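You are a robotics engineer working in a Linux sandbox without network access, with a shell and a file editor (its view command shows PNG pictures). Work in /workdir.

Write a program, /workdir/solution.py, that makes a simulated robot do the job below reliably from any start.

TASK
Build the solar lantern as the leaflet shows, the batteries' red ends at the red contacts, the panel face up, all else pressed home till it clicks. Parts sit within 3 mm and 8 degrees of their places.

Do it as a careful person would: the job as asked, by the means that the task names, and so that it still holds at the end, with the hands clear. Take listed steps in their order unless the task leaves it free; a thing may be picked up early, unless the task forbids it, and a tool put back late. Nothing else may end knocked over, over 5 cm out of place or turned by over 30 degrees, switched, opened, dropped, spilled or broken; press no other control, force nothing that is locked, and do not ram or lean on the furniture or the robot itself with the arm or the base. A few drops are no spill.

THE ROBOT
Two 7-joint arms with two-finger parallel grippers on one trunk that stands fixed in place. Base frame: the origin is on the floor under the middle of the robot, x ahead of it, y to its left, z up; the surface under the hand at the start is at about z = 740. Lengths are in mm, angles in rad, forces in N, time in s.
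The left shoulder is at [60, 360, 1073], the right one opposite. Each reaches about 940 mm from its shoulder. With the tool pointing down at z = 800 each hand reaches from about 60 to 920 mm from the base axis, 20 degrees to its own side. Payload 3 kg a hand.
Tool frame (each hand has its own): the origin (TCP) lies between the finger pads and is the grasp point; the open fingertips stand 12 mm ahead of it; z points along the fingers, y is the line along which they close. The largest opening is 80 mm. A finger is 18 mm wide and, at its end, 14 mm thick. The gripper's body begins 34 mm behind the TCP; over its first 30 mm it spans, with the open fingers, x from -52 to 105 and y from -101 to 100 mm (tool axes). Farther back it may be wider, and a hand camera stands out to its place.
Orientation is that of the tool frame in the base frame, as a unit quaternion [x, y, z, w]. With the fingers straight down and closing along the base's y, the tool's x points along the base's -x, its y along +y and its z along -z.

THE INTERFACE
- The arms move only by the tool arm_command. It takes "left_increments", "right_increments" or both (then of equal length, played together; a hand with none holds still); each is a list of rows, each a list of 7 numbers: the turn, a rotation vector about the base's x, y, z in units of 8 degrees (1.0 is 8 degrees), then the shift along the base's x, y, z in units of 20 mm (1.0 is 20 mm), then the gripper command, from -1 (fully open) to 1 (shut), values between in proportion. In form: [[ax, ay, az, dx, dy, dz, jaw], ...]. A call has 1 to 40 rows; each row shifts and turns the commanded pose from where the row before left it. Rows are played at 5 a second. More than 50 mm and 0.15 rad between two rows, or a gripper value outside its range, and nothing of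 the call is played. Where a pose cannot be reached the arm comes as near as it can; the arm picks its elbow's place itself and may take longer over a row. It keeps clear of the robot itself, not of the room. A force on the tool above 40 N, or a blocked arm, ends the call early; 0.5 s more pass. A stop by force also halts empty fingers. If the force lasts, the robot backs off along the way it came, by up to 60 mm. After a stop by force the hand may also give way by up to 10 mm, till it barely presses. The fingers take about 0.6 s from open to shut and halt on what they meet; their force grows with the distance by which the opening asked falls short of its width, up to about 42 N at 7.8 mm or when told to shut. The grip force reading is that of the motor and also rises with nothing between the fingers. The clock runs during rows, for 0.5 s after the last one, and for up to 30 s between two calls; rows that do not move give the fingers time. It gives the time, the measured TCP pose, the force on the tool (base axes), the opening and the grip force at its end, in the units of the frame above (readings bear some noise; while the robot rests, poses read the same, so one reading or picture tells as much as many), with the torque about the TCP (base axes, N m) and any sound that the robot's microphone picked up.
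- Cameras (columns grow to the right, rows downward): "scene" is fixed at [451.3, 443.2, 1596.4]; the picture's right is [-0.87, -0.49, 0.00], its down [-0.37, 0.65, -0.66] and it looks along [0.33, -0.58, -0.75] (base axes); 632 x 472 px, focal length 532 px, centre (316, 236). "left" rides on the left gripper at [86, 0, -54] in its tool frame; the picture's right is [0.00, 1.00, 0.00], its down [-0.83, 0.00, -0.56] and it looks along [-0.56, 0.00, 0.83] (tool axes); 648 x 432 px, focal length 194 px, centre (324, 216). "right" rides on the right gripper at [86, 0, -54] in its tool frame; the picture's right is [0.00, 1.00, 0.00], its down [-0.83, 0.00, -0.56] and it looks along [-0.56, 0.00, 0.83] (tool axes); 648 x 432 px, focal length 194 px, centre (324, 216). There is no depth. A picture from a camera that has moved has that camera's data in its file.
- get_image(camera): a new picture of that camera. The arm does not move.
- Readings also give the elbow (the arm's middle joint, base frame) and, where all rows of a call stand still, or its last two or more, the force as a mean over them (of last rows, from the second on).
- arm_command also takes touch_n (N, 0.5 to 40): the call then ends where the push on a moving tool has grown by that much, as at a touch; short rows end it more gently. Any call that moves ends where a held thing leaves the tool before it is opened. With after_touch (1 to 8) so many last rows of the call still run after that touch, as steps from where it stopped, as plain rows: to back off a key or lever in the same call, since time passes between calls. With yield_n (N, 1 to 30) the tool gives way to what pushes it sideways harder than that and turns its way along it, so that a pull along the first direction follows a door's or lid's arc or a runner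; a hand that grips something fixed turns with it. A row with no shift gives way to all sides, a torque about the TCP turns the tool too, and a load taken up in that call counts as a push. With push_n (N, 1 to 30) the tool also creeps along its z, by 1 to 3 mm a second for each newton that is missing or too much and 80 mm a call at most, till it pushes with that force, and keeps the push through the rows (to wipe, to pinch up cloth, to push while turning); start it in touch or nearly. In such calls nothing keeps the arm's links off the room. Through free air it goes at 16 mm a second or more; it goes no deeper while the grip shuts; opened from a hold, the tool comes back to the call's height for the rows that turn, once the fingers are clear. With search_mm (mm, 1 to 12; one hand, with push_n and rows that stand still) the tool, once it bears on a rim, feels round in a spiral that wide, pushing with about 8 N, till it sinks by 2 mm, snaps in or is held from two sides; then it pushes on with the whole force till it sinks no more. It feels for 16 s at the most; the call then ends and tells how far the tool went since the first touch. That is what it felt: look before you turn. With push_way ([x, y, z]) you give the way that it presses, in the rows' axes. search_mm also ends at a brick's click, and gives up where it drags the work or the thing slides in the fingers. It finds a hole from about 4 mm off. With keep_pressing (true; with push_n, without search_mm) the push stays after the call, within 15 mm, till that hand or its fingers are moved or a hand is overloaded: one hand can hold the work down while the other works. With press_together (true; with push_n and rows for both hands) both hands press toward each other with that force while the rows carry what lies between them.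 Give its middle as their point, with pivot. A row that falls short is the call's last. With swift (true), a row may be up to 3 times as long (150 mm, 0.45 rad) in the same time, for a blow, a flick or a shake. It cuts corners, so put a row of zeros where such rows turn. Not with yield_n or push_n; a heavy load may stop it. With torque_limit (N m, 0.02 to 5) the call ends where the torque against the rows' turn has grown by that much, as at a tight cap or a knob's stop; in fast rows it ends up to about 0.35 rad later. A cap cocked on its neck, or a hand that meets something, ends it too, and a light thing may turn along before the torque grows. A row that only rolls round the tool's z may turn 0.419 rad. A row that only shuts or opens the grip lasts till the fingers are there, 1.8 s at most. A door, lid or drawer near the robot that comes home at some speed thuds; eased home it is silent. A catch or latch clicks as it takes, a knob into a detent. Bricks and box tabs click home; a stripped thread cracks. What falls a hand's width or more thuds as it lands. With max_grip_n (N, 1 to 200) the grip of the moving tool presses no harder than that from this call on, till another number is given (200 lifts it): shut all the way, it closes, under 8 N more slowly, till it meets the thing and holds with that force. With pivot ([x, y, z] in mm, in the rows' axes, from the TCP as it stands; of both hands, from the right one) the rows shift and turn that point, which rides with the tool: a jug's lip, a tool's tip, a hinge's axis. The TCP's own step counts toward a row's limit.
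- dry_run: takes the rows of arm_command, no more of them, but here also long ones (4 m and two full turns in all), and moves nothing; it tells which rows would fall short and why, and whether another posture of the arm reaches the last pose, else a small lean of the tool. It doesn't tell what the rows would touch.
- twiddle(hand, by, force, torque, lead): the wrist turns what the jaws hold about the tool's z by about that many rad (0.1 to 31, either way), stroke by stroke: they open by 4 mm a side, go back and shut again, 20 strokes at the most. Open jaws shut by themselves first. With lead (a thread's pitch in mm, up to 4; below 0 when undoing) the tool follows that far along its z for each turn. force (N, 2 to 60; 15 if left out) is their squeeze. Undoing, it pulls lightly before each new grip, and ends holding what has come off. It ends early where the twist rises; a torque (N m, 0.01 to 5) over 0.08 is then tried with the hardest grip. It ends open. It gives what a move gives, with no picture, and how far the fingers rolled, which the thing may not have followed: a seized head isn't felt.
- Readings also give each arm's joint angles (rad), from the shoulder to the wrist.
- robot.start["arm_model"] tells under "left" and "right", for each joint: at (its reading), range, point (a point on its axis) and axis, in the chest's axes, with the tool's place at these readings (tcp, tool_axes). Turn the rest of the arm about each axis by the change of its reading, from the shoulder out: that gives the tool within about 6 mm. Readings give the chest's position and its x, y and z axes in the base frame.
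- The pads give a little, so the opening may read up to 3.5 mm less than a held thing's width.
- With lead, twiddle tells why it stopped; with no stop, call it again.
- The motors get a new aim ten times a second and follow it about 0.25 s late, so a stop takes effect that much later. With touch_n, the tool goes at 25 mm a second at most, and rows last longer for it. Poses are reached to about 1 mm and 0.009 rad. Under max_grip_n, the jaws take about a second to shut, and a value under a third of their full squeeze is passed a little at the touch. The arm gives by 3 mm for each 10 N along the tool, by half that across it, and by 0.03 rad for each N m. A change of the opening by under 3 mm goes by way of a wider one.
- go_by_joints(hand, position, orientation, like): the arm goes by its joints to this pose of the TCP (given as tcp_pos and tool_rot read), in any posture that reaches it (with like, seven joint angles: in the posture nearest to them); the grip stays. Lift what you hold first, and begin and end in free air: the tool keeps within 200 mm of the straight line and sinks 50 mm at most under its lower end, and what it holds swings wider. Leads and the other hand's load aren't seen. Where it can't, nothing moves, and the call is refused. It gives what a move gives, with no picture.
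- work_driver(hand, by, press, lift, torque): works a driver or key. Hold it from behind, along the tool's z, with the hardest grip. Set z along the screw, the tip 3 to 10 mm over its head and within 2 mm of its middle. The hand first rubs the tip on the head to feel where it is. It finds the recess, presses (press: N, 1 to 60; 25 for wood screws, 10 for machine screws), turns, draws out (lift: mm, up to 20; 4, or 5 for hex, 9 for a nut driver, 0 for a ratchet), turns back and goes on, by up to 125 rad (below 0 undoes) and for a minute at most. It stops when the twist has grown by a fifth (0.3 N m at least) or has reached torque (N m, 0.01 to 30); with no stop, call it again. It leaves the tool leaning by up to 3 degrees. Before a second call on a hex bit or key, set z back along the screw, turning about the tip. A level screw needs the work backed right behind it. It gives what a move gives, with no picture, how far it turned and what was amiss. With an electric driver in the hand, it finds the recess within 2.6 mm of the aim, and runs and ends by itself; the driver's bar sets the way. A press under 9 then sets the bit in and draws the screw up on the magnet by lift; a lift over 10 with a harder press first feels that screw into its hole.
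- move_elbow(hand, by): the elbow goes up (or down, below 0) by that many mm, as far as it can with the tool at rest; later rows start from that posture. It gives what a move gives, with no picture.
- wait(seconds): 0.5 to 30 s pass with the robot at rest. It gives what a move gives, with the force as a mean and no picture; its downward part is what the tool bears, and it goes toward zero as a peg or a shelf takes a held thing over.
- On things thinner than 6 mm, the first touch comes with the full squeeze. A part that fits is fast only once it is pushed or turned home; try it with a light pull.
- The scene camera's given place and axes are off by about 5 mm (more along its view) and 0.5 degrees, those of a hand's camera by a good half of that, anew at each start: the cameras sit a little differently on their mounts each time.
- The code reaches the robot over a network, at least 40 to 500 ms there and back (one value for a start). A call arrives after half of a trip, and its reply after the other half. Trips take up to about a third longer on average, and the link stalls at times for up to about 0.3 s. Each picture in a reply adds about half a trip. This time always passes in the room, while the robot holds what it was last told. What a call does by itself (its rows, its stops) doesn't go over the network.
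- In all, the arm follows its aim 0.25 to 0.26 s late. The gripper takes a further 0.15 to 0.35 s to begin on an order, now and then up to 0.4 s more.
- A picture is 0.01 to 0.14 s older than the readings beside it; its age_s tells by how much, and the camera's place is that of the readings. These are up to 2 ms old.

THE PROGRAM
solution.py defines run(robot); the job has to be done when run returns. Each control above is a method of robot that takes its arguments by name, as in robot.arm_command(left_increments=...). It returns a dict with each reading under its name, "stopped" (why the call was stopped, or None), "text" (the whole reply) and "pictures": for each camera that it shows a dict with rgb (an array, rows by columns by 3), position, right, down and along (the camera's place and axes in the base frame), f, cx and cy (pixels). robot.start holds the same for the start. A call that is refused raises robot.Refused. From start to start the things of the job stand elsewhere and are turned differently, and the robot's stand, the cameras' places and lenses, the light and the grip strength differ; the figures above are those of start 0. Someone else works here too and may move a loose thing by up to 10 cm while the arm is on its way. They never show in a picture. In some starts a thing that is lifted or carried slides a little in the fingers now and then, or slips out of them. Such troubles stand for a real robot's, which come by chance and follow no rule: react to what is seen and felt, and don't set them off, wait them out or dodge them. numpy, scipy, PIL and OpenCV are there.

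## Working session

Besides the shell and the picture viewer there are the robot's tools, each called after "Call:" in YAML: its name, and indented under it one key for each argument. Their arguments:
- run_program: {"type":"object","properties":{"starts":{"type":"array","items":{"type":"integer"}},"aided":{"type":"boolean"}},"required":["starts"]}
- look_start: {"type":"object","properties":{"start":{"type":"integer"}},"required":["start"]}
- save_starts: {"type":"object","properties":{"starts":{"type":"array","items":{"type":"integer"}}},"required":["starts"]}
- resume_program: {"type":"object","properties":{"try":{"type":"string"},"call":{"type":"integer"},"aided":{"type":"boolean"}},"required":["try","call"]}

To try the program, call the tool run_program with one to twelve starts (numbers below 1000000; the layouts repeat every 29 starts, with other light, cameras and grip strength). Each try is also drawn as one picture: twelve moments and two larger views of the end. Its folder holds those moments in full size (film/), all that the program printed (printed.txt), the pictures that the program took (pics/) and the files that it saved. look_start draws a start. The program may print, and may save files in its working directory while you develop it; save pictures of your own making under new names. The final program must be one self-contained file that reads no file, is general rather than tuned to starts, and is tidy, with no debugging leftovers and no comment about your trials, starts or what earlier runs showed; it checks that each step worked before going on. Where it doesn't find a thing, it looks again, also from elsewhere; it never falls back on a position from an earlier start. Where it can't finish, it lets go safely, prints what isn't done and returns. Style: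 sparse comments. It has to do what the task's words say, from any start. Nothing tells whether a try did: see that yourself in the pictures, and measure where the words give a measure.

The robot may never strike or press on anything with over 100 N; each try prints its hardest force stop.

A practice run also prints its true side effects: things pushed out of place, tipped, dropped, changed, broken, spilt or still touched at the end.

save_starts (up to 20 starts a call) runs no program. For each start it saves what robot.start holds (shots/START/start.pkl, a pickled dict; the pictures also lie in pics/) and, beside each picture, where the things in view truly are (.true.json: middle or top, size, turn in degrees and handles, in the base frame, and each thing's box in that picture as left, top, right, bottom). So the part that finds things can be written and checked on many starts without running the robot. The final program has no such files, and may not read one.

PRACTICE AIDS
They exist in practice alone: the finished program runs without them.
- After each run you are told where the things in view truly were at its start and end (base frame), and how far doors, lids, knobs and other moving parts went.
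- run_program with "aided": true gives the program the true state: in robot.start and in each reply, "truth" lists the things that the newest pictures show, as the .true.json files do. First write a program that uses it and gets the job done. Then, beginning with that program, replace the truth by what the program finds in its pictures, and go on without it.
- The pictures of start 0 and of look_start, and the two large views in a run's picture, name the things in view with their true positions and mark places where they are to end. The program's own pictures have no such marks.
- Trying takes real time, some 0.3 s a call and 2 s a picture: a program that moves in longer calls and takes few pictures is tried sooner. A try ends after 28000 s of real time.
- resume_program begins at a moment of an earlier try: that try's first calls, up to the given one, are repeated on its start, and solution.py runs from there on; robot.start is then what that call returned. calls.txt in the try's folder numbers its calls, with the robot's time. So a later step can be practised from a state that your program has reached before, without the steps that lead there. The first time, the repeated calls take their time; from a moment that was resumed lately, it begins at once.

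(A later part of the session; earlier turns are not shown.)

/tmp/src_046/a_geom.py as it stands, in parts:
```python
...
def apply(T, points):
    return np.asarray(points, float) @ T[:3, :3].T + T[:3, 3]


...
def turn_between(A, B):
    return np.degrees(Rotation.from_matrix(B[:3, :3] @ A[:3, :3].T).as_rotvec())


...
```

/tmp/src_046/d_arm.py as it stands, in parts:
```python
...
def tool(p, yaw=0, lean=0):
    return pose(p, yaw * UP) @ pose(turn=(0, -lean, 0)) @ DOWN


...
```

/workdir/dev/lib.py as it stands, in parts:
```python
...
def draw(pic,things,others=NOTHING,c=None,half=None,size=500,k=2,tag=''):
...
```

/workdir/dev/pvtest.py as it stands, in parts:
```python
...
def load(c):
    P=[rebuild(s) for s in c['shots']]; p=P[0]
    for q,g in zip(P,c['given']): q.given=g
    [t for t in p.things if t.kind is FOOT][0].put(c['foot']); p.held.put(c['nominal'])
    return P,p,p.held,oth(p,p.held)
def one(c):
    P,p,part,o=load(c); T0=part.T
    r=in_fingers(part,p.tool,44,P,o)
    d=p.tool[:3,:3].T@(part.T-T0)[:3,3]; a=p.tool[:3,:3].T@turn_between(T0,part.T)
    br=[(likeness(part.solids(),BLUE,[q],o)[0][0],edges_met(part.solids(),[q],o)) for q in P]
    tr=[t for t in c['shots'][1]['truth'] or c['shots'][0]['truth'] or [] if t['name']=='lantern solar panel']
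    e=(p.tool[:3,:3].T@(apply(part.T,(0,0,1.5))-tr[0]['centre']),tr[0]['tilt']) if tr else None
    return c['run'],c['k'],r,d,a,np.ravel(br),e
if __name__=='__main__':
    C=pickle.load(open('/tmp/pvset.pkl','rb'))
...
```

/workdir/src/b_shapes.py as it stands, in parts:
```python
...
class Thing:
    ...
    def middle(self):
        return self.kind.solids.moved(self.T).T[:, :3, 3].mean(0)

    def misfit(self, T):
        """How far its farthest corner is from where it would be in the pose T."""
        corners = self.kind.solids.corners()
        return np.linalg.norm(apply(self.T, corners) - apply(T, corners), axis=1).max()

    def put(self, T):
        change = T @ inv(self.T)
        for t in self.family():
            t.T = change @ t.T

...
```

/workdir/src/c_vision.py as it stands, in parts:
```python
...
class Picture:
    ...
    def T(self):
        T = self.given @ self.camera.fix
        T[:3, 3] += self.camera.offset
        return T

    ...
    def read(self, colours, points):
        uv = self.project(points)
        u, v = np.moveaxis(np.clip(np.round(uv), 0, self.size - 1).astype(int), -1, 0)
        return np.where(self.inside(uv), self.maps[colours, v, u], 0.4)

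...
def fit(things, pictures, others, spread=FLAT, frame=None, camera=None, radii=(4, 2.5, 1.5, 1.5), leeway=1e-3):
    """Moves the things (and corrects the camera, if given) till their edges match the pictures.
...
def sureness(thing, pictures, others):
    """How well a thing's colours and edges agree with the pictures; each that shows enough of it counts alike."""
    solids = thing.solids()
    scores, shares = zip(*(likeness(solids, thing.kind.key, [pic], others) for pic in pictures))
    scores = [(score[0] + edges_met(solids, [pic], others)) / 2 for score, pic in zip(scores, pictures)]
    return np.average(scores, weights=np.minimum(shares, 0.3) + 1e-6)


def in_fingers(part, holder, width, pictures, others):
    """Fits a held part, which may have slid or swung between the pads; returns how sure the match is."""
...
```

```bash
cd /workdir && sed -n 250,700p src/f_job.py
```

```text
                continue
            then = self.ways(part, goals, other)[:1] or self.ways(part, [raised(part.T, 60)], other)[:1]
            if not then or self.ways(part, [raised(part.T, 60)]) and not self.ways(part, goals, other):
                continue
            spots = [T for T in self.free_spots(other, other.T[:2, 3], heading(other.T @ DOWN))
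                     if min(distance(T, part.T), distance(T, goals[0])) > 170]
            for first in self.ways(other, [G for T in spots[:6] for G in alike(other.kind, T)])[:1] if spots else []:
                first.cost += then[0].cost + 5
                found.append(first)
        return found

    def rescues(self, part):
        """Ways to bring a part that is of no use as it lies into the open, as upright as a hand can turn it."""
        spots, rolls = self.free_spots(part, (650, part.T[1, 3]), 0), range(0, 360, 15 if part.kind is POST else 90)
        for lean, drop in ((0, 0), (25, 0), (45, 0), (45, 25), (65, 0), (65, 25), (80, 45), (90, 0)):
            if not spots or lean and (part.kind in (POST, BATTERY) or lean > tilt(part.T @ DOWN) - 30):
                break
            place = part.solids(spots[0]).T[:, :3, 3].mean(0)
            goals = [spin(yaw) @ pose(turn=(0, lean, 0)) @ lies(part.kind)[0] @ spin(roll)
                     for yaw in range(0, 360, 30) for roll in rolls]
            goals = [shifted(T, place - part.solids(T).T[:, :3, 3].mean(0)) for T in goals]
            found = self.ways(part, [raised(T, TABLE + drop - part.solids(T).lowest()) for T in goals])
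            if found:
                return found
        return []

    def offers(self, part):
        """Ways to hold a part that lies upside down out to the other hand."""
        found = []
        for arm, side in zip(self.arms, (90, -90)) if part.T[2, 2] < -0.7 and part.kind.period in (90, 180) else []:
            goals = [pose(MEETING, (side, 0, 0)) @ spin(roll) for roll in range(0, 360, 15)]
            found += plans(arm, part, goals, self.others(part))
        for plan in found:
            plan.passed = True
        return found

    def reachable(self, options):
        """The cheapest of the plans that the robot itself says it can reach."""
        for plan in sorted(options, key=lambda plan: plan.cost)[:12]:
            arm, pick, place = plan.arm, plan.origin @ plan.grasp, plan.goal @ plan.grasp
            via = [detour(pick, raised(place, HOVER))] if max(tilt(pick), tilt(place)) > 60 else []
            way = [backed(pick, HOVER), pick, *via, raised(place, HOVER), place]
            self.park(self.partner(arm))
            if arm.folded() or not arm.reaches(way):
                self.park(arm)
                if not arm.reaches(way):
                    continue
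            return plan
        return None

    def choose(self, parts, seat):
        """The next move towards filling a seat with one of the parts, if there is one."""
        goals = alike(parts[0].kind, self.foot.T @ seat)
        options = [plan for part in parts for plan in self.ways(part, goals)]
        for plan in options:
            plan.seat = inv(self.foot.T) @ plan.goal
        plan = self.reachable([plan for plan in options if plan.cost < 12 or plan.part.kind is POST])
        if not plan:
            plan = self.reachable(options + [plan for part in parts
                                             for plan in self.relays(part, goals) + self.clearings(part, goals)])
        plan = plan or self.reachable([plan for part in parts for plan in self.offers(part)])
        return plan or self.reachable([plan for part in parts if not part.carrier for plan in self.rescues(part)])

    # ---- handling

    def rake(self, part):
        """Draws a part that no hand can take into the open, and finds it there; returns whether it could."""
        for arm, T, pull, behind in itertools.islice(rakings(self.arms, part, self.others(part)), 8):
            height = part.solids().highest() - TABLE + 10
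            self.park(self.partner(arm))
            arm.opening = 0
            route = passage(arm, raised(T, max(height, HOVER)), self.others() + self.partner(arm).solids())
            if route and arm.reaches(route + [T, shifted(T, pull)]):
                arm.move(*route, raised(T, height))
                arm.feel(height + 5, 2, 1.2)
                if behind:
                    arm.move(raised(arm.aim, 1), step=1)
                    arm.feel(np.linalg.norm(pull), 8, 3, unit(pull))
                else:
                    arm.play(arm.route([shifted(arm.aim, pull)], 2.5, ease=False), push_n=2.5, push_way=[0, 0, -1])
                arm.move(raised(arm.aim, HOVER), step=12)
                self.retrieve(part, [shifted(part.T, pull), part.T])
                return True
        return False

    def approach(self, kind, seat):
        """Brings a hand over the part to be moved next, and sees that it is still there."""
        for _ in range(10):
            parts = [t for t in self.loose() if t.kind is kind]
            way_in = join(kind.solids.moved(raised(self.foot.T @ seat, dz)) for dz in (0, 15, 30))
            parts = [t for t in parts if t.solids().gap(way_in) < 3] or parts
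            plan = self.choose(parts, seat)
            if not plan:
                if any(self.rake(t) for t in parts if not t.carrier):
                    continue
                for pic in self.look_round():
                    self.review(pic)
                raise Trouble(f'no way to bring the {kind.name} to its place')
            arm, part = plan.arm, plan.part
            arm.opening = plan.opening
            pick = part.T @ plan.grasp
            over = backed(pick, max(HOVER, CRUISE - 25 - pick[2, 3]))
            self.travel(arm, over, CRUISE - 25)
            if self.review(self.look(arm), part) > 6 or distance(arm.T, over) > 10:
                continue
            arm.move(backed(part.T @ plan.grasp, 38), step=25)
            before = part.T
            self.locate(part, self.look(arm))
            if distance(before, part.T) < 6 and distance(arm.T, part.T @ plan.grasp) < 50:
                return plan
        raise Trouble(f'the {kind.name} does not stay put')

    def take(self, plan):
        arm, part = plan.arm, plan.part
        pick, plan.origin, self.astray = part.T @ plan.grasp, part.T, part
        arm.move(backed(pick, 30), step=10)
        if arm.feel(27, 4, 4, (pick - backed(pick, 1))[:3, 3]):
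            raise Trouble(f'the fingers met something over the {part.kind.name}')
        arm.move(pick, step=1.5)
        for _ in range(5):
            if abs(arm.T[2, 3] - pick[2, 3]) < 0.7 and arm.solids().lowest() > TABLE + 0.65:
                break
            arm.move(backed(pick, 1.5), pick, step=1.5)
        arm.jaws(0)
        if abs(arm.width - plan.width + 1) > 3:
            raise Trouble(f'the grip on the {part.kind.name} is {arm.width} mm wide')
        part.ride(None)
        arm.bite = plan.width
        arm.held, arm.grasp, self.astray = part, plan.grasp @ pose((inv(pick) @ arm.T)[:3, 3] * (1, 0, 1)), None
        arm.move(raised(arm.aim, 30), step=10)

    def receive(self, arm, part):
        """Brings a hand to the top of a part that the other holds out; returns a plan to set it down from there."""
        giver, others = self.partner(arm), self.others(part)
        height, depth, _, width = part.kind.bites[0]
        grasps = [tool((0, 0, height + depth - 4.5 * (part.kind is PANEL)), yaw) for yaw in range(0, 360, 90)]
        spots = [T for spot in self.free_spots(part, (680, 0), 0) for T in alike(part.kind, spot)]
        arm.opening = 80
        for grasp in sorted(grasps, key=lambda grasp: strain(arm.hand, part.T @ grasp)):
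            T = part.T @ grasp
            goal = next((G for G in spots if burden(arm.hand, G @ grasp) < 2
                         and np.isfinite(crowding(raised(G, 7) @ grasp, 80, others, NOTHING))), None)
            if goal is None or (gripper(80) + gripper(width)).moved(T).gap(giver.solids()) < 3:
                continue
            way = passage(arm, T @ pose((0, 0, -HOVER)), others + giver.solids())
            if way and arm.reaches(way + [T]):
                arm.move(*way)
                arm.feel(HOVER, 3, 4, T[:3, 2])
                return Plan(0, arm, part, inv(part.T) @ arm.T, width, 80, goal)
        raise Trouble(f'the {arm.hand} hand cannot get at the {part.kind.name}')

    def hand_over(self, plan):
        """Turns the held part the right way up by passing it to the other hand."""
        giver, taker, part = plan.arm, self.partner(plan.arm), plan.part
        self.travel(giver, plan.goal @ giver.grasp)
        onward = self.receive(taker, part)
        taker.jaws(0)
        if abs(taker.width - onward.width + 1) < 3:
            giver.held, taker.held, taker.grasp, taker.bite = None, part, onward.grasp, onward.width
            self.plan, onward.origin = onward, onward.goal
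        free = self.partner(self.plan.arm)
        free.jaws(80)
        free.move(free.aim @ pose((0, 0, -HOVER)), step=10)
        self.park(free)
        if free is taker:
            raise Trouble(f'the {taker.hand} hand missed the {part.kind.name}')

    def target(self, plan):
        return plan.goal if plan.seat is None else self.foot.T @ plan.seat

    def carry(self, plan):
        """Takes the held part to well over its goal, and sees that nothing there has moved."""
        arm, part = plan.arm, plan.part
        for _ in range(4):
            goal = self.target(plan)
            self.travel(arm, raised(goal, hover(goal, self.others(part))) @ arm.grasp)
            pic = self.look(arm)
            in_view = likeness(self.foot.solids(), GREEN, [pic], self.others(self.foot))[1] > 0.3
            if self.review(pic, self.foot if in_view and plan.seat is not None else None) < 8:
                return
        raise Trouble('things do not stay put')

    def watch(self, plan):
        """Brings the other hand to where its camera sees the held part from the side; returns the arms that see it."""
        arm, part, helper = plan.arm, plan.part, self.partner(plan.arm)
        drop = part.T[2, 3] - self.target(plan)[2, 3] - part.kind.entry
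        hands = join(arm.solids().moved(pose(-dz * UP)).grown(15) for dz in (0, drop / 2, drop + 15))
        others = self.others() + hands + forearm(arm.T, np.array(arm.state[arm.hand + '_elbow']))
        helper.opening = 80
        for T in lookouts(helper.hand, part, arm.T, arm.width, drop, self.others(part), others)[:12]:
            way = passage(helper, T, others)
            if way and helper.reaches(way):
                helper.move(*way)
                if arm.reaches([raised(self.target(plan), -20) @ arm.grasp], 'other arm'):
                    return [arm, helper]
        self.park(helper)
        return [arm]

    def view_lantern(self, arms):
        """Pictures of the lantern, each camera tied to it so that its errors drop out."""
        foot, before = self.foot, self.foot.T
        pictures = [self.look(arm) for arm in arms]
        if settle(foot, pictures, self.others(foot)) < SURE:
            foot.put(before)
            self.follow(foot, pictures[-1], SURE)
            raise Trouble('the lantern is not where it was')
        for pic in pictures:
            T = foot.T
            fit([foot], [pic], self.others(foot), (1, 1, 0.5, 0.01, 0.01, 0.3), radii=(2, 1.5))
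            pic.given = T @ inv(foot.T) @ pic.given
            foot.put(T)
        return pictures

    def measure(self, plan, arms):
        """Sees how the part sits in the fingers."""
        arm, part = plan.arm, plan.part
        pictures = [self.look(a) for a in arms] if plan.seat is None else self.view_lantern(arms)
        arm.check_grip()
        if in_fingers(part, arm.T, plan.width, pictures, self.others(part)) > SURE:
            arm.grasp = inv(part.T) @ arm.T
        part.put(arm.T @ inv(arm.grasp))

    def lower(self, arm, seat):
        """Lowers the held part till it can drop into its seat; returns whether it got there.

        Pressed in while gripped, it would wrench the joints below it.
        """
        part, kind = arm.held, arm.held.kind
        for force in (2, 2, 2.5, 2.5):
            bottom = arm.solids().lowest() + 2 if kind is PANEL else part.T[2, 3]
            left = bottom - seat[2, 3] - (6 if kind is ROOF else 2.6)
            if left < 0.8 or not arm.feel(left, force, 0.7) or part.T[2, 3] - seat[2, 3] < kind.entry - 2.5:
                return True
        return False

    def press(self, arm, seat):
        """Presses the held part home; returns whether it went in."""
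        part, kind, snaps = arm.held, arm.held.kind, self.link.snaps
        arm.feel(kind.entry + 10, 3, 1.4)
        arm.push(kind.press, 8)
        if self.link.snaps == snaps and part.T[2, 3] - seat[2, 3] < kind.entry - 3:
            arm.push(kind.press + 8, 10)
        arm.push(1, 7)
        return self.link.snaps > snaps or part.T[2, 3] - seat[2, 3] < kind.entry / 2

    def insert(self, plan, arms):
        """Brings the held part into its seat."""
        arm, part, kind, silent = plan.arm, plan.part, plan.part.kind, 0
        for nudge in ((0, 0), (0, 0), (1.2, 0), (-1.2, 0), (0, 1.2), (0, -1.2)):
            arm.move(raised(self.target(plan), kind.entry + 9) @ arm.grasp, step=18)
            self.measure(plan, arms)
            seat, snaps = self.target(plan), self.link.snaps
            arm.move(seat @ pose((*nudge, kind.entry + 4)) @ arm.grasp, step=3)
            entered = self.lower(arm, seat) if kind.gentle or kind is PANEL else self.press(arm, seat)
            part.clicked = kind.press > 0 and self.link.snaps > snaps
            if part.clicked:
                return
            arm.check_grip()
            silent += entered
            if entered and (kind is not POST or plan.origin[2, 2] > 0.9):
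                return
            arm.move(raised(arm.aim, 10 + 10 * entered), step=5)
            if silent == 2:
                plan.origin, arm.grasp = plan.origin @ OTHER_END, OTHER_END @ arm.grasp
                self.put_back(plan)
                raise Trouble('the post is upside down')
        raise Trouble(f'the {kind.name} does not go in')

    def let_go(self, arm):
        part, arm.held = arm.held, None
        arm.jaws(min(80, arm.bite + part.kind.narrow))
        arm.move(raised(arm.aim, HOVER), step=16)

    def confirm(self, plan, arms):
        """Whether the part that was let go is seen in its seat."""
        part = plan.part
        pictures = self.view_lantern(arms)
        part.put(self.target(plan))
        fit([part], pictures, self.others(part), (2, 2, 2, 3, 3, 3), radii=(5, 3, 2, 1.5), leeway=1)
        sure = max(sureness(part, [pic], self.others(part)) for pic in pictures)
        return sure > SURE and part.misfit(self.target(plan)) < 5

    def book(self, part, step, T):
        """Counts a part as in its seat."""
        self.steps, self.astray = [other for other in self.steps if other is not step], None
        part.put(T)
        part.ride(self.foot)

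    def deliver(self, plan):
        """Takes the held part to its goal."""
        arm, part = plan.arm, plan.part
        self.carry(plan)
        arms = self.watch(plan)
        self.measure(plan, arms)
        if plan.seat is None:
            arm.move(raised(plan.goal, 12) @ arm.grasp, step=12)
            arm.feel(18, 2.5, 1.2)
            part.put(plan.goal)
            self.let_go(arm)
            if part.kind is PANEL or part.kind is not POST and tilt(plan.goal @ DOWN) > 5:
                self.retrieve(part, [])
            return
        self.insert(plan, arms)
        self.astray = part
        self.let_go(arm)
        if not part.clicked and not self.confirm(plan, arms):
            raise Trouble(f'the {part.kind.name} is not seen in its seat')
        self.book(part, self.steps[0], self.target(plan))
        self.park(self.partner(arm))

    def put_back(self, plan):
        """Returns the held part to where it was taken from."""
        arm, part = plan.arm, plan.part
        self.travel(arm, raised(plan.origin, hover(plan.origin, self.others(part))) @ arm.grasp)
        arm.move(raised(plan.origin, 30) @ arm.grasp, step=12)
        arm.feel(36, 2.5, 1.4)
        self.astray = part
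        self.let_go(arm)

    def recover(self, plan):
        """Gets the hands clear after a mishap, and finds a part that has gone astray."""
        arm, part = plan.arm, plan.part
        if arm.held and arm.lost():
            arm.held, self.astray = None, part
        if not arm.held:
            arm.jaws(min(80, max(arm.width, plan.width + part.kind.narrow)))
        arm.move(raised(arm.aim, max(20, CRUISE - arm.aim[2, 3])), step=16)
        self.park(self.partner(arm))
        if not arm.held:
            self.park(arm)
        if not self.astray:
            return
        steps = list(itertools.takewhile(lambda step: step[0] is part.kind, self.steps))
        self.retrieve(part, [plan.origin] + [self.foot.T @ seat for _, seat in steps])
        self.astray = None
        for step, yaw in itertools.product(steps, (0, 90) if part.kind is PANEL else (0,)):
            for T in alike(part.kind, self.foot.T @ step[1] @ spin(yaw)):
                if part.misfit(raised(T, np.clip(part.T[2, 3] - T[2, 3], 0, part.kind.entry - 4))) < 3.5:
                    return self.book(part, step, T)

    # ---- pressing home

    def unlatched(self):
        """How many of the seated parts have not clicked, or have popped loose again."""
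        return sum(t.kind.press > 0 for t in self.foot.load) - self.link.snaps + self.link.pops

    def thumb(self, part, force):
        """Presses on a seated part with the fingertips, if a hand can get at it."""
        for arm, opening, T, way in thumbings(self.arms, part, self.others(part))[:6]:
            near = shifted(T, -8 * way)
            far = near @ pose((0, 0, -45))
            self.park(self.partner(arm))
            arm.opening = opening
            route = passage(arm, far, self.others() + self.partner(arm).solids())
            if route and arm.reaches(route + [near, T]):
                arm.move(*route)
                arm.move(near, step=12)
                snaps = self.link.snaps
                if arm.feel(16, 2, 0.6, way) and self.link.snaps == snaps:
                    arm.coax(force, way)
                if not part.clicked and self.link.snaps == snaps:
                    arm.push(part.kind.press + 8, 10)
                    arm.push(1, 7)
                part.clicked |= self.link.snaps > snaps
                arm.move(shifted(arm.aim, -8 * way), far, step=8)
                return

    def fasten(self):
        """Presses on the seated parts till every joint has been heard to close; the lamp's pops most readily."""
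        parts = [t for t in self.foot.load[::-1] if t.kind.press]
        lamp = [t for t in parts if t.kind is LAMP]
        order = ([t for t in parts if not t.clicked] + lamp + [t for t in parts if t.kind.gentle] + lamp
                 + [t for t in parts if t.kind is POST])
        for force, part in itertools.product((3.5, 5, 7), order):
            if self.unlatched() > 0:
                self.thumb(part, force if part.clicked else 8)
        self.link.snaps += min(0, self.unlatched())

    # ---- the whole

    def fill(self):
        """Fills the next seat of the lantern, whatever goes wrong on the way."""
        count, trouble, failures = len(self.steps), None, 0
        for _ in range(12):
            try:
                if trouble and self.plan:
                    self.recover(self.plan)
                trouble = None
                if len(self.steps) < count:
                    return self.fasten()
                if self.plan and self.plan.arm.held and failures >= 2:
                    self.put_back(self.plan)
                    self.recover(self.plan)
                if not (self.plan and self.plan.arm.held):
                    self.plan, failures = self.approach(*self.steps[0]), 0
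                    self.take(self.plan)
                if self.plan.passed:
                    self.hand_over(self.plan)
                self.deliver(self.plan)
            except (Trouble, ValueError) as mishap:
                print(f'{mishap}; trying again')
                trouble, failures = mishap, failures + 1
                if failures > 4:
                    break
        raise Trouble(trouble or 'too many tries')

    def set_down(self, arm):
        """Puts the held part back, or else straight down."""
        try:
            self.put_back(self.plan)
        except Trouble:
            if arm.held:
                x, y, z = arm.aim[:3, 3]
                arm.move(tool((max(x, 610), y, max(z, 1000)), heading(arm.aim)))
                arm.feel(arm.aim[2, 3] - TABLE, 2.5, 4)
                self.let_go(arm)

    def withdraw(self):
        """Lets go of what is still held and takes the hands clear."""
        for arm in sorted(self.arms, key=lambda arm: arm.held is not None):
            try:
                if arm.held:
                    self.set_down(arm)
                self.park(arm)
            except Trouble as trouble:
                print(f'Not done: clearing the {arm.hand} hand ({trouble})')


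def run(robot):
    job = Job(robot)
    try:
        job.survey()
        while job.steps:
            job.fill()
            if job.unlatched():
                raise Trouble('a joint does not click shut')
    except (Trouble, ValueError) as trouble:
        print(f'Not done: {", ".join(kind.name for kind, _ in job.steps) or "pressing home"} ({trouble})')
    job.withdraw()
```

```bash
cd /workdir && export OMP_NUM_THREADS=1 && ls -la /tmp/pvset.pkl && time python3 dev/pvtest.py
```

```text
-rw-r--r-- 1 agent agent 82019949 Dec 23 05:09 /tmp/pvset.pkl
sure [0.5  0.56 0.66 0.73] parts [0.72 0.59 0.4  0.77]
d [ 0.42 -0.21 -0.91] [1.49 0.41 1.57] a [0.29 4.92 0.23]
err 36 [-0.55 -0.16 -0.44] [1.57 0.36 1.87]
034_start39 1 0.62 [ 3.02 -0.11 -2.05] [-0.14 -1.42 -0.15] [0.47 0.61 0.49 0.9 ] None
035_start3 0 0.66 [ 4.52 -0.27 -0.5 ] [-1.1  -1.04  0.1 ] [0.65 0.5  0.53 0.98] (array([ 3.47, -0.52, -0.68]), 1)
035_start8 0 0.68 [ 4.11 -0.45 -6.08] [ 0.61 -4.65 -0.76] [0.81 0.6  0.47 0.83] (array([ 0.82, -0.02, -3.36]), 9)
036_start45 0 0.64 [ 2.01 -0.92 -1.45] [-0.41  0.32  0.15] [0.69 0.69 0.33 0.84] None
038_start46 1 0.61 [ 0.43 -0.33  7.46] [  0.11 -23.4   -0.11] [0.76 0.48 0.59 0.63] None
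038_start54 1 0.69 [-0.84 -1.01 -2.31] [ 0.15 -0.5  -0.12] [0.76 0.67 0.4  0.93] None
038_start57 0 0.6 [-2.69  0.39  1.38] [-0.3   3.72  0.04] [0.98 0.57 0.1  0.76] None
038_start60 0 0.57 [ 1.55 -0.49 -1.94] [ 0.22 -2.57 -0.4 ] [0.63 0.53 0.15 0.96] None
039_start21 1 0.62 [ 7.16 -0.27 -5.64] [ -0.37 -33.03   0.61] [0.5  0.3  0.84 0.85] (array([ 3.18, -0.27, -5.41]), 2)
039_start23 0 0.55 [-2.34  0.23  1.21] [-0.32 -0.57 -0.4 ] [0.79 0.65 0.   0.75] (array([-2.71,  0.5 ,  0.47]), 0)
041_start61 1 0.64 [-4.04 -0.17  4.8 ] [-0.59 14.4   0.32] [0.53 0.79 0.62 0.61] None
041_start65 0 0.56 [ 0.85 -0.51  3.34] [-0.01  2.67  0.1 ] [0.74 0.66 0.12 0.7 ] None
041_start65 1 0.7 [ 1.23 -0.38  3.06] [0.15 2.6  0.31] [0.57 0.6  0.79 0.82] None
041_start69 0 0.76 [ 0.61 -0.26 -1.85] [ 0.63  3.58 -0.21] [0.89 0.69 0.6  0.85] None
041_start70 0 0.55 [ 3.1  -0.68 -0.56] [ 0.09  7.01 -0.14] [0.75 0.58 0.28 0.59] None
042_start27 0 0.69 [-2.55  0.89 -0.64] [-0.02 -0.64  0.  ] [0.86 0.77 0.14 0.82] (array([-1.39, -0.23, -0.23]), 0)
046_start10 1 0.63 [ 2.32 -0.49 -1.71] [ 0.98 -1.21 -0.62] [0.52 0.56 0.28 1.  ] (array([ 0.2 ,  0.05, -0.93]), 2)
046_start16 0 0.6 [-2.84 -0.22 -0.09] [-0.26 -0.99  0.03] [0.8  0.73 0.   0.85] (array([-1.85, -0.02, -0.34]), 0)
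046_start16 1 0.58 [-0.39  0.12  5.2 ] [  0.02 -27.51   0.06] [0.57 0.65 0.59 0.5 ] (array([1.05, 0.5 , 6.13]), 1)
046_start16 1 0.66 [-2.46 -0.88  0.16] [ 0.39 -0.42 -0.08] [0.73 0.65 0.33 0.76] (array([-0.31, -0.93, -0.19]), 2)
046_start2 1 0.63 [-3.94 -0.05  4.8 ] [-0.03 12.91 -0.07] [0.53 0.79 0.44 0.75] (array([-5.01,  0.02,  5.39]), 0)
real	0m34.112s
user	1m5.074s
sys	0m0.761s
```

```bash
cd /workdir && export OMP_NUM_THREADS=1 && cat dev/view.py && cat > /tmp/pv1.py <<'EOF'
exec(open('/workdir/dev/pvtest.py').read().split("if __name__")[0])
C=pickle.load(open('/tmp/pvset.pkl','rb'))
want=[('038_start46',1),('039_start21',1),('041_start61',1),('046_start2',1),('039_start23',0),('035_start3',0)]
ims=[]
for run,k in want:
    c=[c for c in C if c['run']==run and c['k']==k][0]
    P,p,part,o=load(c); T0=part.T; m=part.middle()
    a=[draw(q,[],o,m,40,320,tag=f'{run} {k}') for q in P]
    b=[draw(q,[part],o+q.robot,m,40,320,tag='nominal') for q in P]
    in_fingers(part,p.tool,44,P,o)
    d=[draw(q,[part],o+q.robot,m,40,320,tag='fit') for q in P]
    ims.append(np.hstack([a[0],b[0],d[0],a[1],b[1],d[1]]))
cv2.imwrite('/tmp/v.png',np.vstack(ims)[...,::-1])
EOF
python3 /tmp/pv1.py
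```

```text
import sys,pickle,numpy as np,cv2
def proj(p,X):
    d=np.asarray(X,float)-p['position']; z=d@p['along']
    return np.stack([p['cx']+p['f']*(d@p['right'])/z,p['cy']+p['f']*(d@p['down'])/z],-1)
def crop(p,c,half,size=600):
    u=proj(p,c); z=(np.array(c)-p['position'])@p['along']; r=half*p['f']/z
    k=size/(2*r); M=np.array([[k,0,-(u[0]-r)*k],[0,k,-(u[1]-r)*k]])
    im=cv2.warpAffine(p['rgb'],M,(size,size),flags=cv2.INTER_CUBIC)
    cv2.putText(im,p.get('tag',''),(5,20),0,0.7,(255,0,255),2)
    return im
def sheet(ims,cols,out='/tmp/a.png'):
    h=max(i.shape[0] for i in ims); w=max(i.shape[1] for i in ims)
    rows=(len(ims)+cols-1)//cols; S=np.zeros((rows*h,cols*w,3),np.uint8)
    for i,m in enumerate(ims): S[(i//cols)*h:(i//cols)*h+m.shape[0],(i%cols)*w:(i%cols)*w+m.shape[1]]=m
    cv2.imwrite(out,S[...,::-1])
def load(run): return {p['tag']:p for p in pickle.load(open(run+'/shots.pkl','rb'))}
```

View /tmp/v.png

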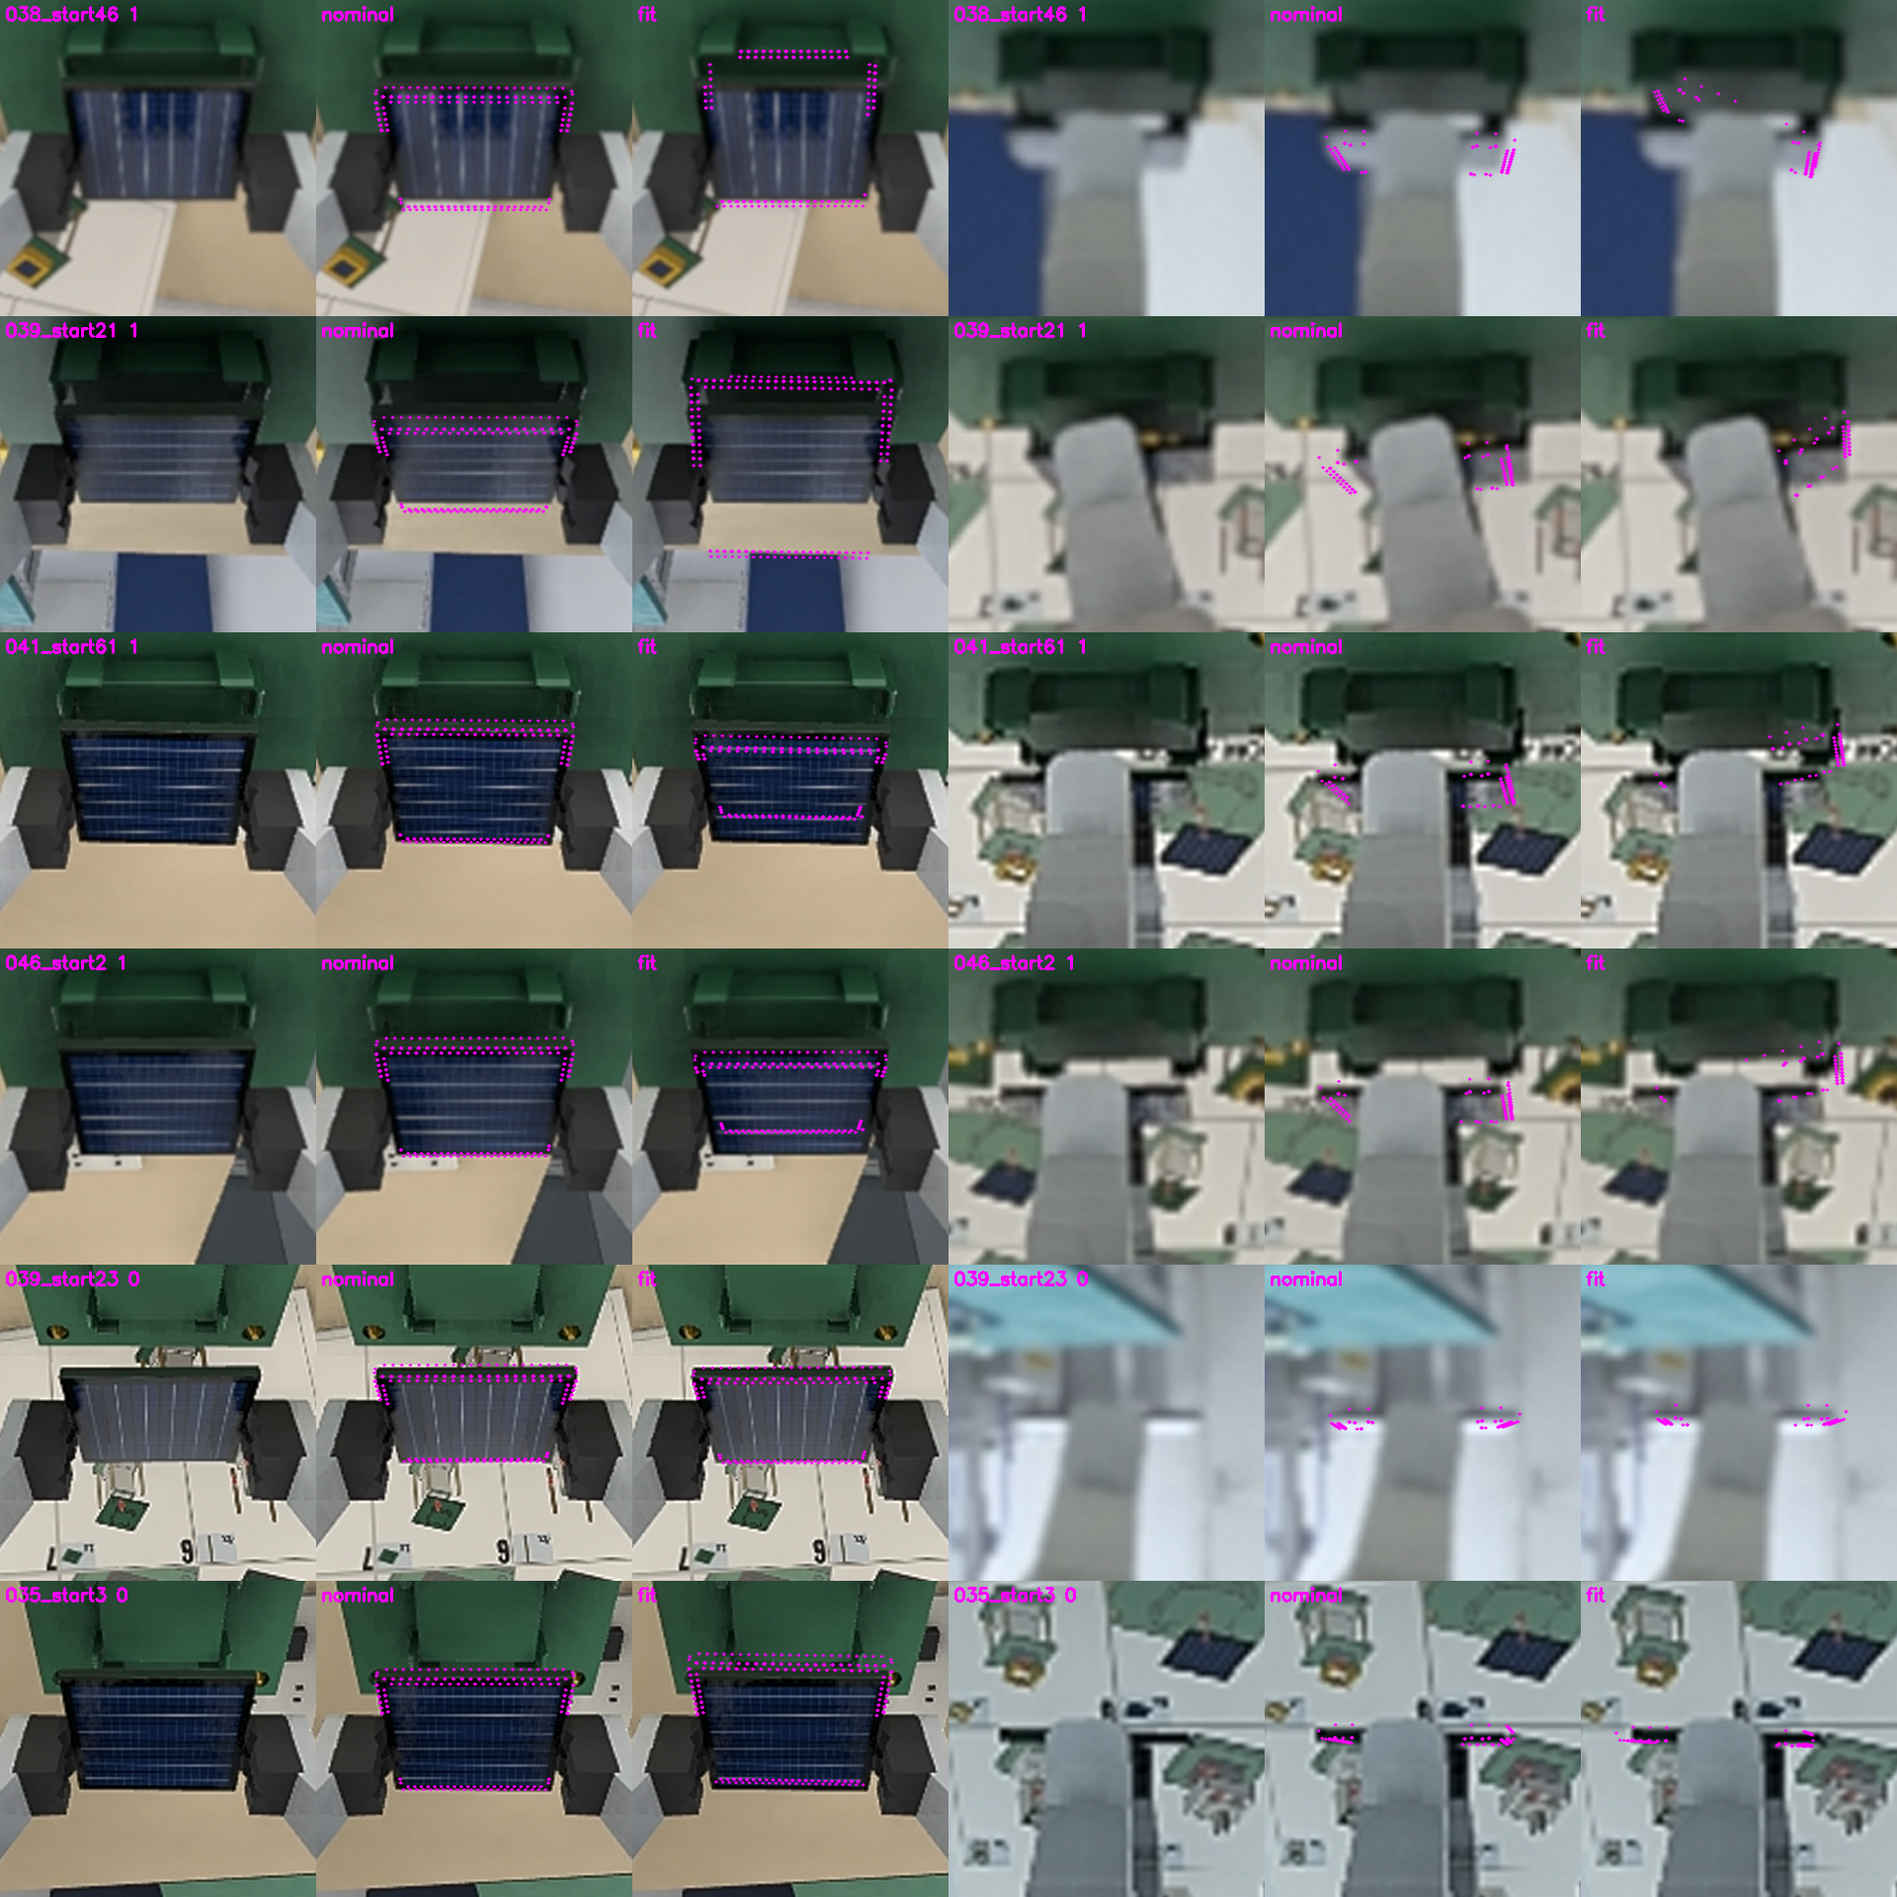

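```bash
cd /workdir && export OMP_NUM_THREADS=1 && cat > /tmp/pv2.py <<'EOF'
exec(open('/workdir/dev/pvtest.py').read().split("if __name__")[0])
def one(c):
    P,p,part,o=load(c); T0=part.T
    fit([part], P, o, (1.5, 0.7, 1.5, 0.4, 2, 0.4), p.tool, leeway=1)
    s0=sureness(part,P,o); T1=part.T; own0=sureness(part,P[:1],o)
    part.put(T0)
    r=in_fingers(part,p.tool,44,P,o); own=sureness(part,P[:1],o)
    f=lambda T:(p.tool[:3,:3].T@(T-T0)[:3,3], p.tool[:3,:3].T@turn_between(T0,T))
    tr=[t for t in c['shots'][1]['truth'] or c['shots'][0]['truth'] or [] if t['name']=='lantern solar panel']
    e=[p.tool[:3,:3].T@(apply(T,(0,0,1.5))-tr[0]['centre']) for T in (T0,T1,part.T)] if tr else None
    return c['run'],c['k'],s0,r,own0,own,part.misfit(T1),f(T1),f(part.T),e
if __name__=='__main__':
    C=pickle.load(open('/tmp/pvset.pkl','rb'))
    R=Pool(2).map(one,C)
    for r in R:
        if r[6]>0.01: print(*r[:2],np.array(r[2:7]),r[7][0],r[7][1][1].round(1),r[8][0],r[8][1][1].round(1),r[9] and np.array(r[9]).ravel())
    E=np.array([r[9] for r in R if r[9] and r[0]!='035_start8'])
    print(E.mean(0),E.std(0),np.abs(E).max(0),sep='\n')
    print(np.percentile([r[2] for r in R],[0,5,25,50,75]),np.percentile([r[4] for r in R],[0,5,25,50,75]))
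EOF
python3 /tmp/pv2.py
```

```text
034_start36 0 [0.48 0.61 0.57 0.61 2.  ] [ 0.23  0.37 -0.59] -3.0 [-0.02  0.32 -1.58] -0.8 None
034_start39 0 [0.43 0.56 0.61 0.64 2.14] [-0.56 -0.13 -0.49] 0.8 [ 1.11 -0.16 -0.55] -1.5 None
034_start39 1 [0.46 0.62 0.49 0.54 1.8 ] [ 2.3   0.35 -2.51] 1.0 [ 3.02 -0.11 -2.05] -1.4 None
035_start3 0 [0.51 0.66 0.66 0.58 7.72] [-2.87  0.    1.56] -1.2 [ 4.52 -0.27 -0.5 ] -1.0 [-1.07 -0.22 -0.19 -3.91 -0.22  1.38  3.47 -0.52 -0.68]
035_start8 0 [0.57 0.68 0.74 0.7  8.63] [-0.38 -0.51 -1.39] 1.4 [ 4.11 -0.45 -6.08] -4.7 [-3.41  0.42  2.72 -3.83 -0.1   1.34  0.82 -0.02 -3.36]
035_start8 1 [0.52 0.6  0.74 0.73 0.82] [ 1.65 -0.11 -1.8 ] -0.4 [ 1.18 -0.22 -1.4 ] -0.8 [-4.04 -0.23  2.67 -2.37 -0.33  0.87 -2.84 -0.43  1.27]
036_start45 0 [0.56 0.64 0.57 0.69 0.75] [ 2.05 -0.3  -1.4 ] -0.4 [ 2.01 -0.92 -1.45] 0.3 None
036_start48 0 [0.58 0.63 0.71 0.78 1.47] [-1.01 -0.29 -1.01] 0.0 [-1.5   0.09 -1.43] 2.2 None
036_start51 0 [0.58 0.68 0.61 0.73 0.86] [-0.3  -0.33 -0.94] -0.1 [-0.24  0.44 -1.04] 0.6 None
038_start46 1 [ 0.53  0.61  0.59  0.62 16.89] [1.34 0.04 0.54] 2.3 [ 0.43 -0.33  7.46] -23.4 None
038_start47 1 [0.64 0.68 0.61 0.67 0.34] [-0.2  -0.26 -1.27] -0.8 [-0.23 -0.26 -1.5 ] -0.7 None
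038_start54 0 [0.58 0.66 0.52 0.71 0.8 ] [-0.66 -0.88 -1.74] -1.0 [-1.37 -0.91 -1.73] -0.5 None
038_start54 1 [0.45 0.69 0.58 0.71 2.73] [-0.76 -0.99  0.32] -0.3 [-0.84 -1.01 -2.31] -0.5 None
038_start57 0 [0.48 0.6  0.62 0.77 4.79] [ 0.09  0.43 -0.71] -0.6 [-2.69  0.39  1.38] 3.7 None
038_start60 0 [0.5  0.57 0.75 0.58 4.12] [-1.73 -0.52 -0.54] -0.5 [ 1.55 -0.49 -1.94] -2.6 None
039_start21 1 [ 0.53  0.62  0.72  0.4  17.78] [ 4.89 -0.16 -2.43] 3.6 [ 7.16 -0.27 -5.64] -33.0 [-4.82  0.01  0.13 -0.03 -0.16 -2.28  3.18 -0.27 -5.41]
039_start23 0 [0.49 0.55 0.73 0.72 1.06] [-1.58  0.19  0.68] -0.6 [-2.34  0.23  1.21] -0.6 [-0.39  0.27 -0.74 -1.95  0.46 -0.07 -2.71  0.5   0.47]
041_start61 0 [0.49 0.72 0.68 0.73 4.75] [-3.19  0.26  1.63] -0.5 [ 0.46  0.21 -0.99] -0.1 None
041_start61 1 [ 0.48  0.64  0.7   0.66 11.04] [-1.65 -0.19  0.23] -1.3 [-4.04 -0.17  4.8 ] 14.4 None
041_start64 0 [0.57 0.63 0.68 0.72 0.33] [-0.3  -0.29 -1.07] -0.6 [-0.36 -0.4  -1.12] -0.5 None
041_start65 0 [0.48 0.56 0.56 0.7  4.41] [1.22 0.16 0.79] -1.9 [ 0.85 -0.51  3.34] 2.7 None
041_start65 1 [0.51 0.7  0.56 0.59 6.32] [ 1.04  0.04 -0.45] -4.4 [ 1.23 -0.38  3.06] 2.6 None
041_start69 0 [0.71 0.76 0.62 0.79 2.79] [ 0.45 -0.3  -0.62] -0.3 [ 0.61 -0.26 -1.85] 3.6 None
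041_start70 0 [0.42 0.55 0.76 0.67 7.3 ] [-2.6  -0.07  1.17] -0.7 [ 3.1  -0.68 -0.56] 7.0 None
041_start72 0 [0.61 0.66 0.73 0.61 2.49] [-0.49  0.   -0.34] -3.4 [-1.11 -0.09 -1.31] 0.1 None
046_start16 0 [0.48 0.6  0.66 0.77 1.03] [-2.01 -0.18 -0.57] -1.0 [-2.84 -0.22 -0.09] -1.0 [ 0.97  0.21 -0.25 -1.02  0.02 -0.81 -1.85 -0.02 -0.34]
046_start16 1 [ 0.5   0.58  0.53  0.61 17.26] [ 0.    0.03 -1.78] -1.0 [-0.39  0.12  5.2 ] -27.5 [ 0.74  0.38  0.76  0.77  0.42 -1.02  1.05  0.5   6.13]
046_start2 1 [ 0.51  0.63  0.69  0.66 10.62] [-0.7  -0.31  0.1 ] -0.7 [-3.94 -0.05  4.8 ] 12.9 [-0.74  0.08  0.55 -1.42 -0.23  0.65 -5.01  0.02  5.39]
[[-0.69 -0.02  0.15]
 [-0.69 -0.15 -0.63]
 [-0.53 -0.15 -0.4 ]]
[[1.35 0.41 0.55]
 [1.06 0.35 0.75]
 [1.55 0.36 1.83]]
[[4.82 1.12 1.18]
 [3.91 0.93 2.28]
 [5.01 0.93 6.13]]
[0.42 0.47 0.53 0.6  0.66] [0.49 0.55 0.61 0.65 0.69]
```

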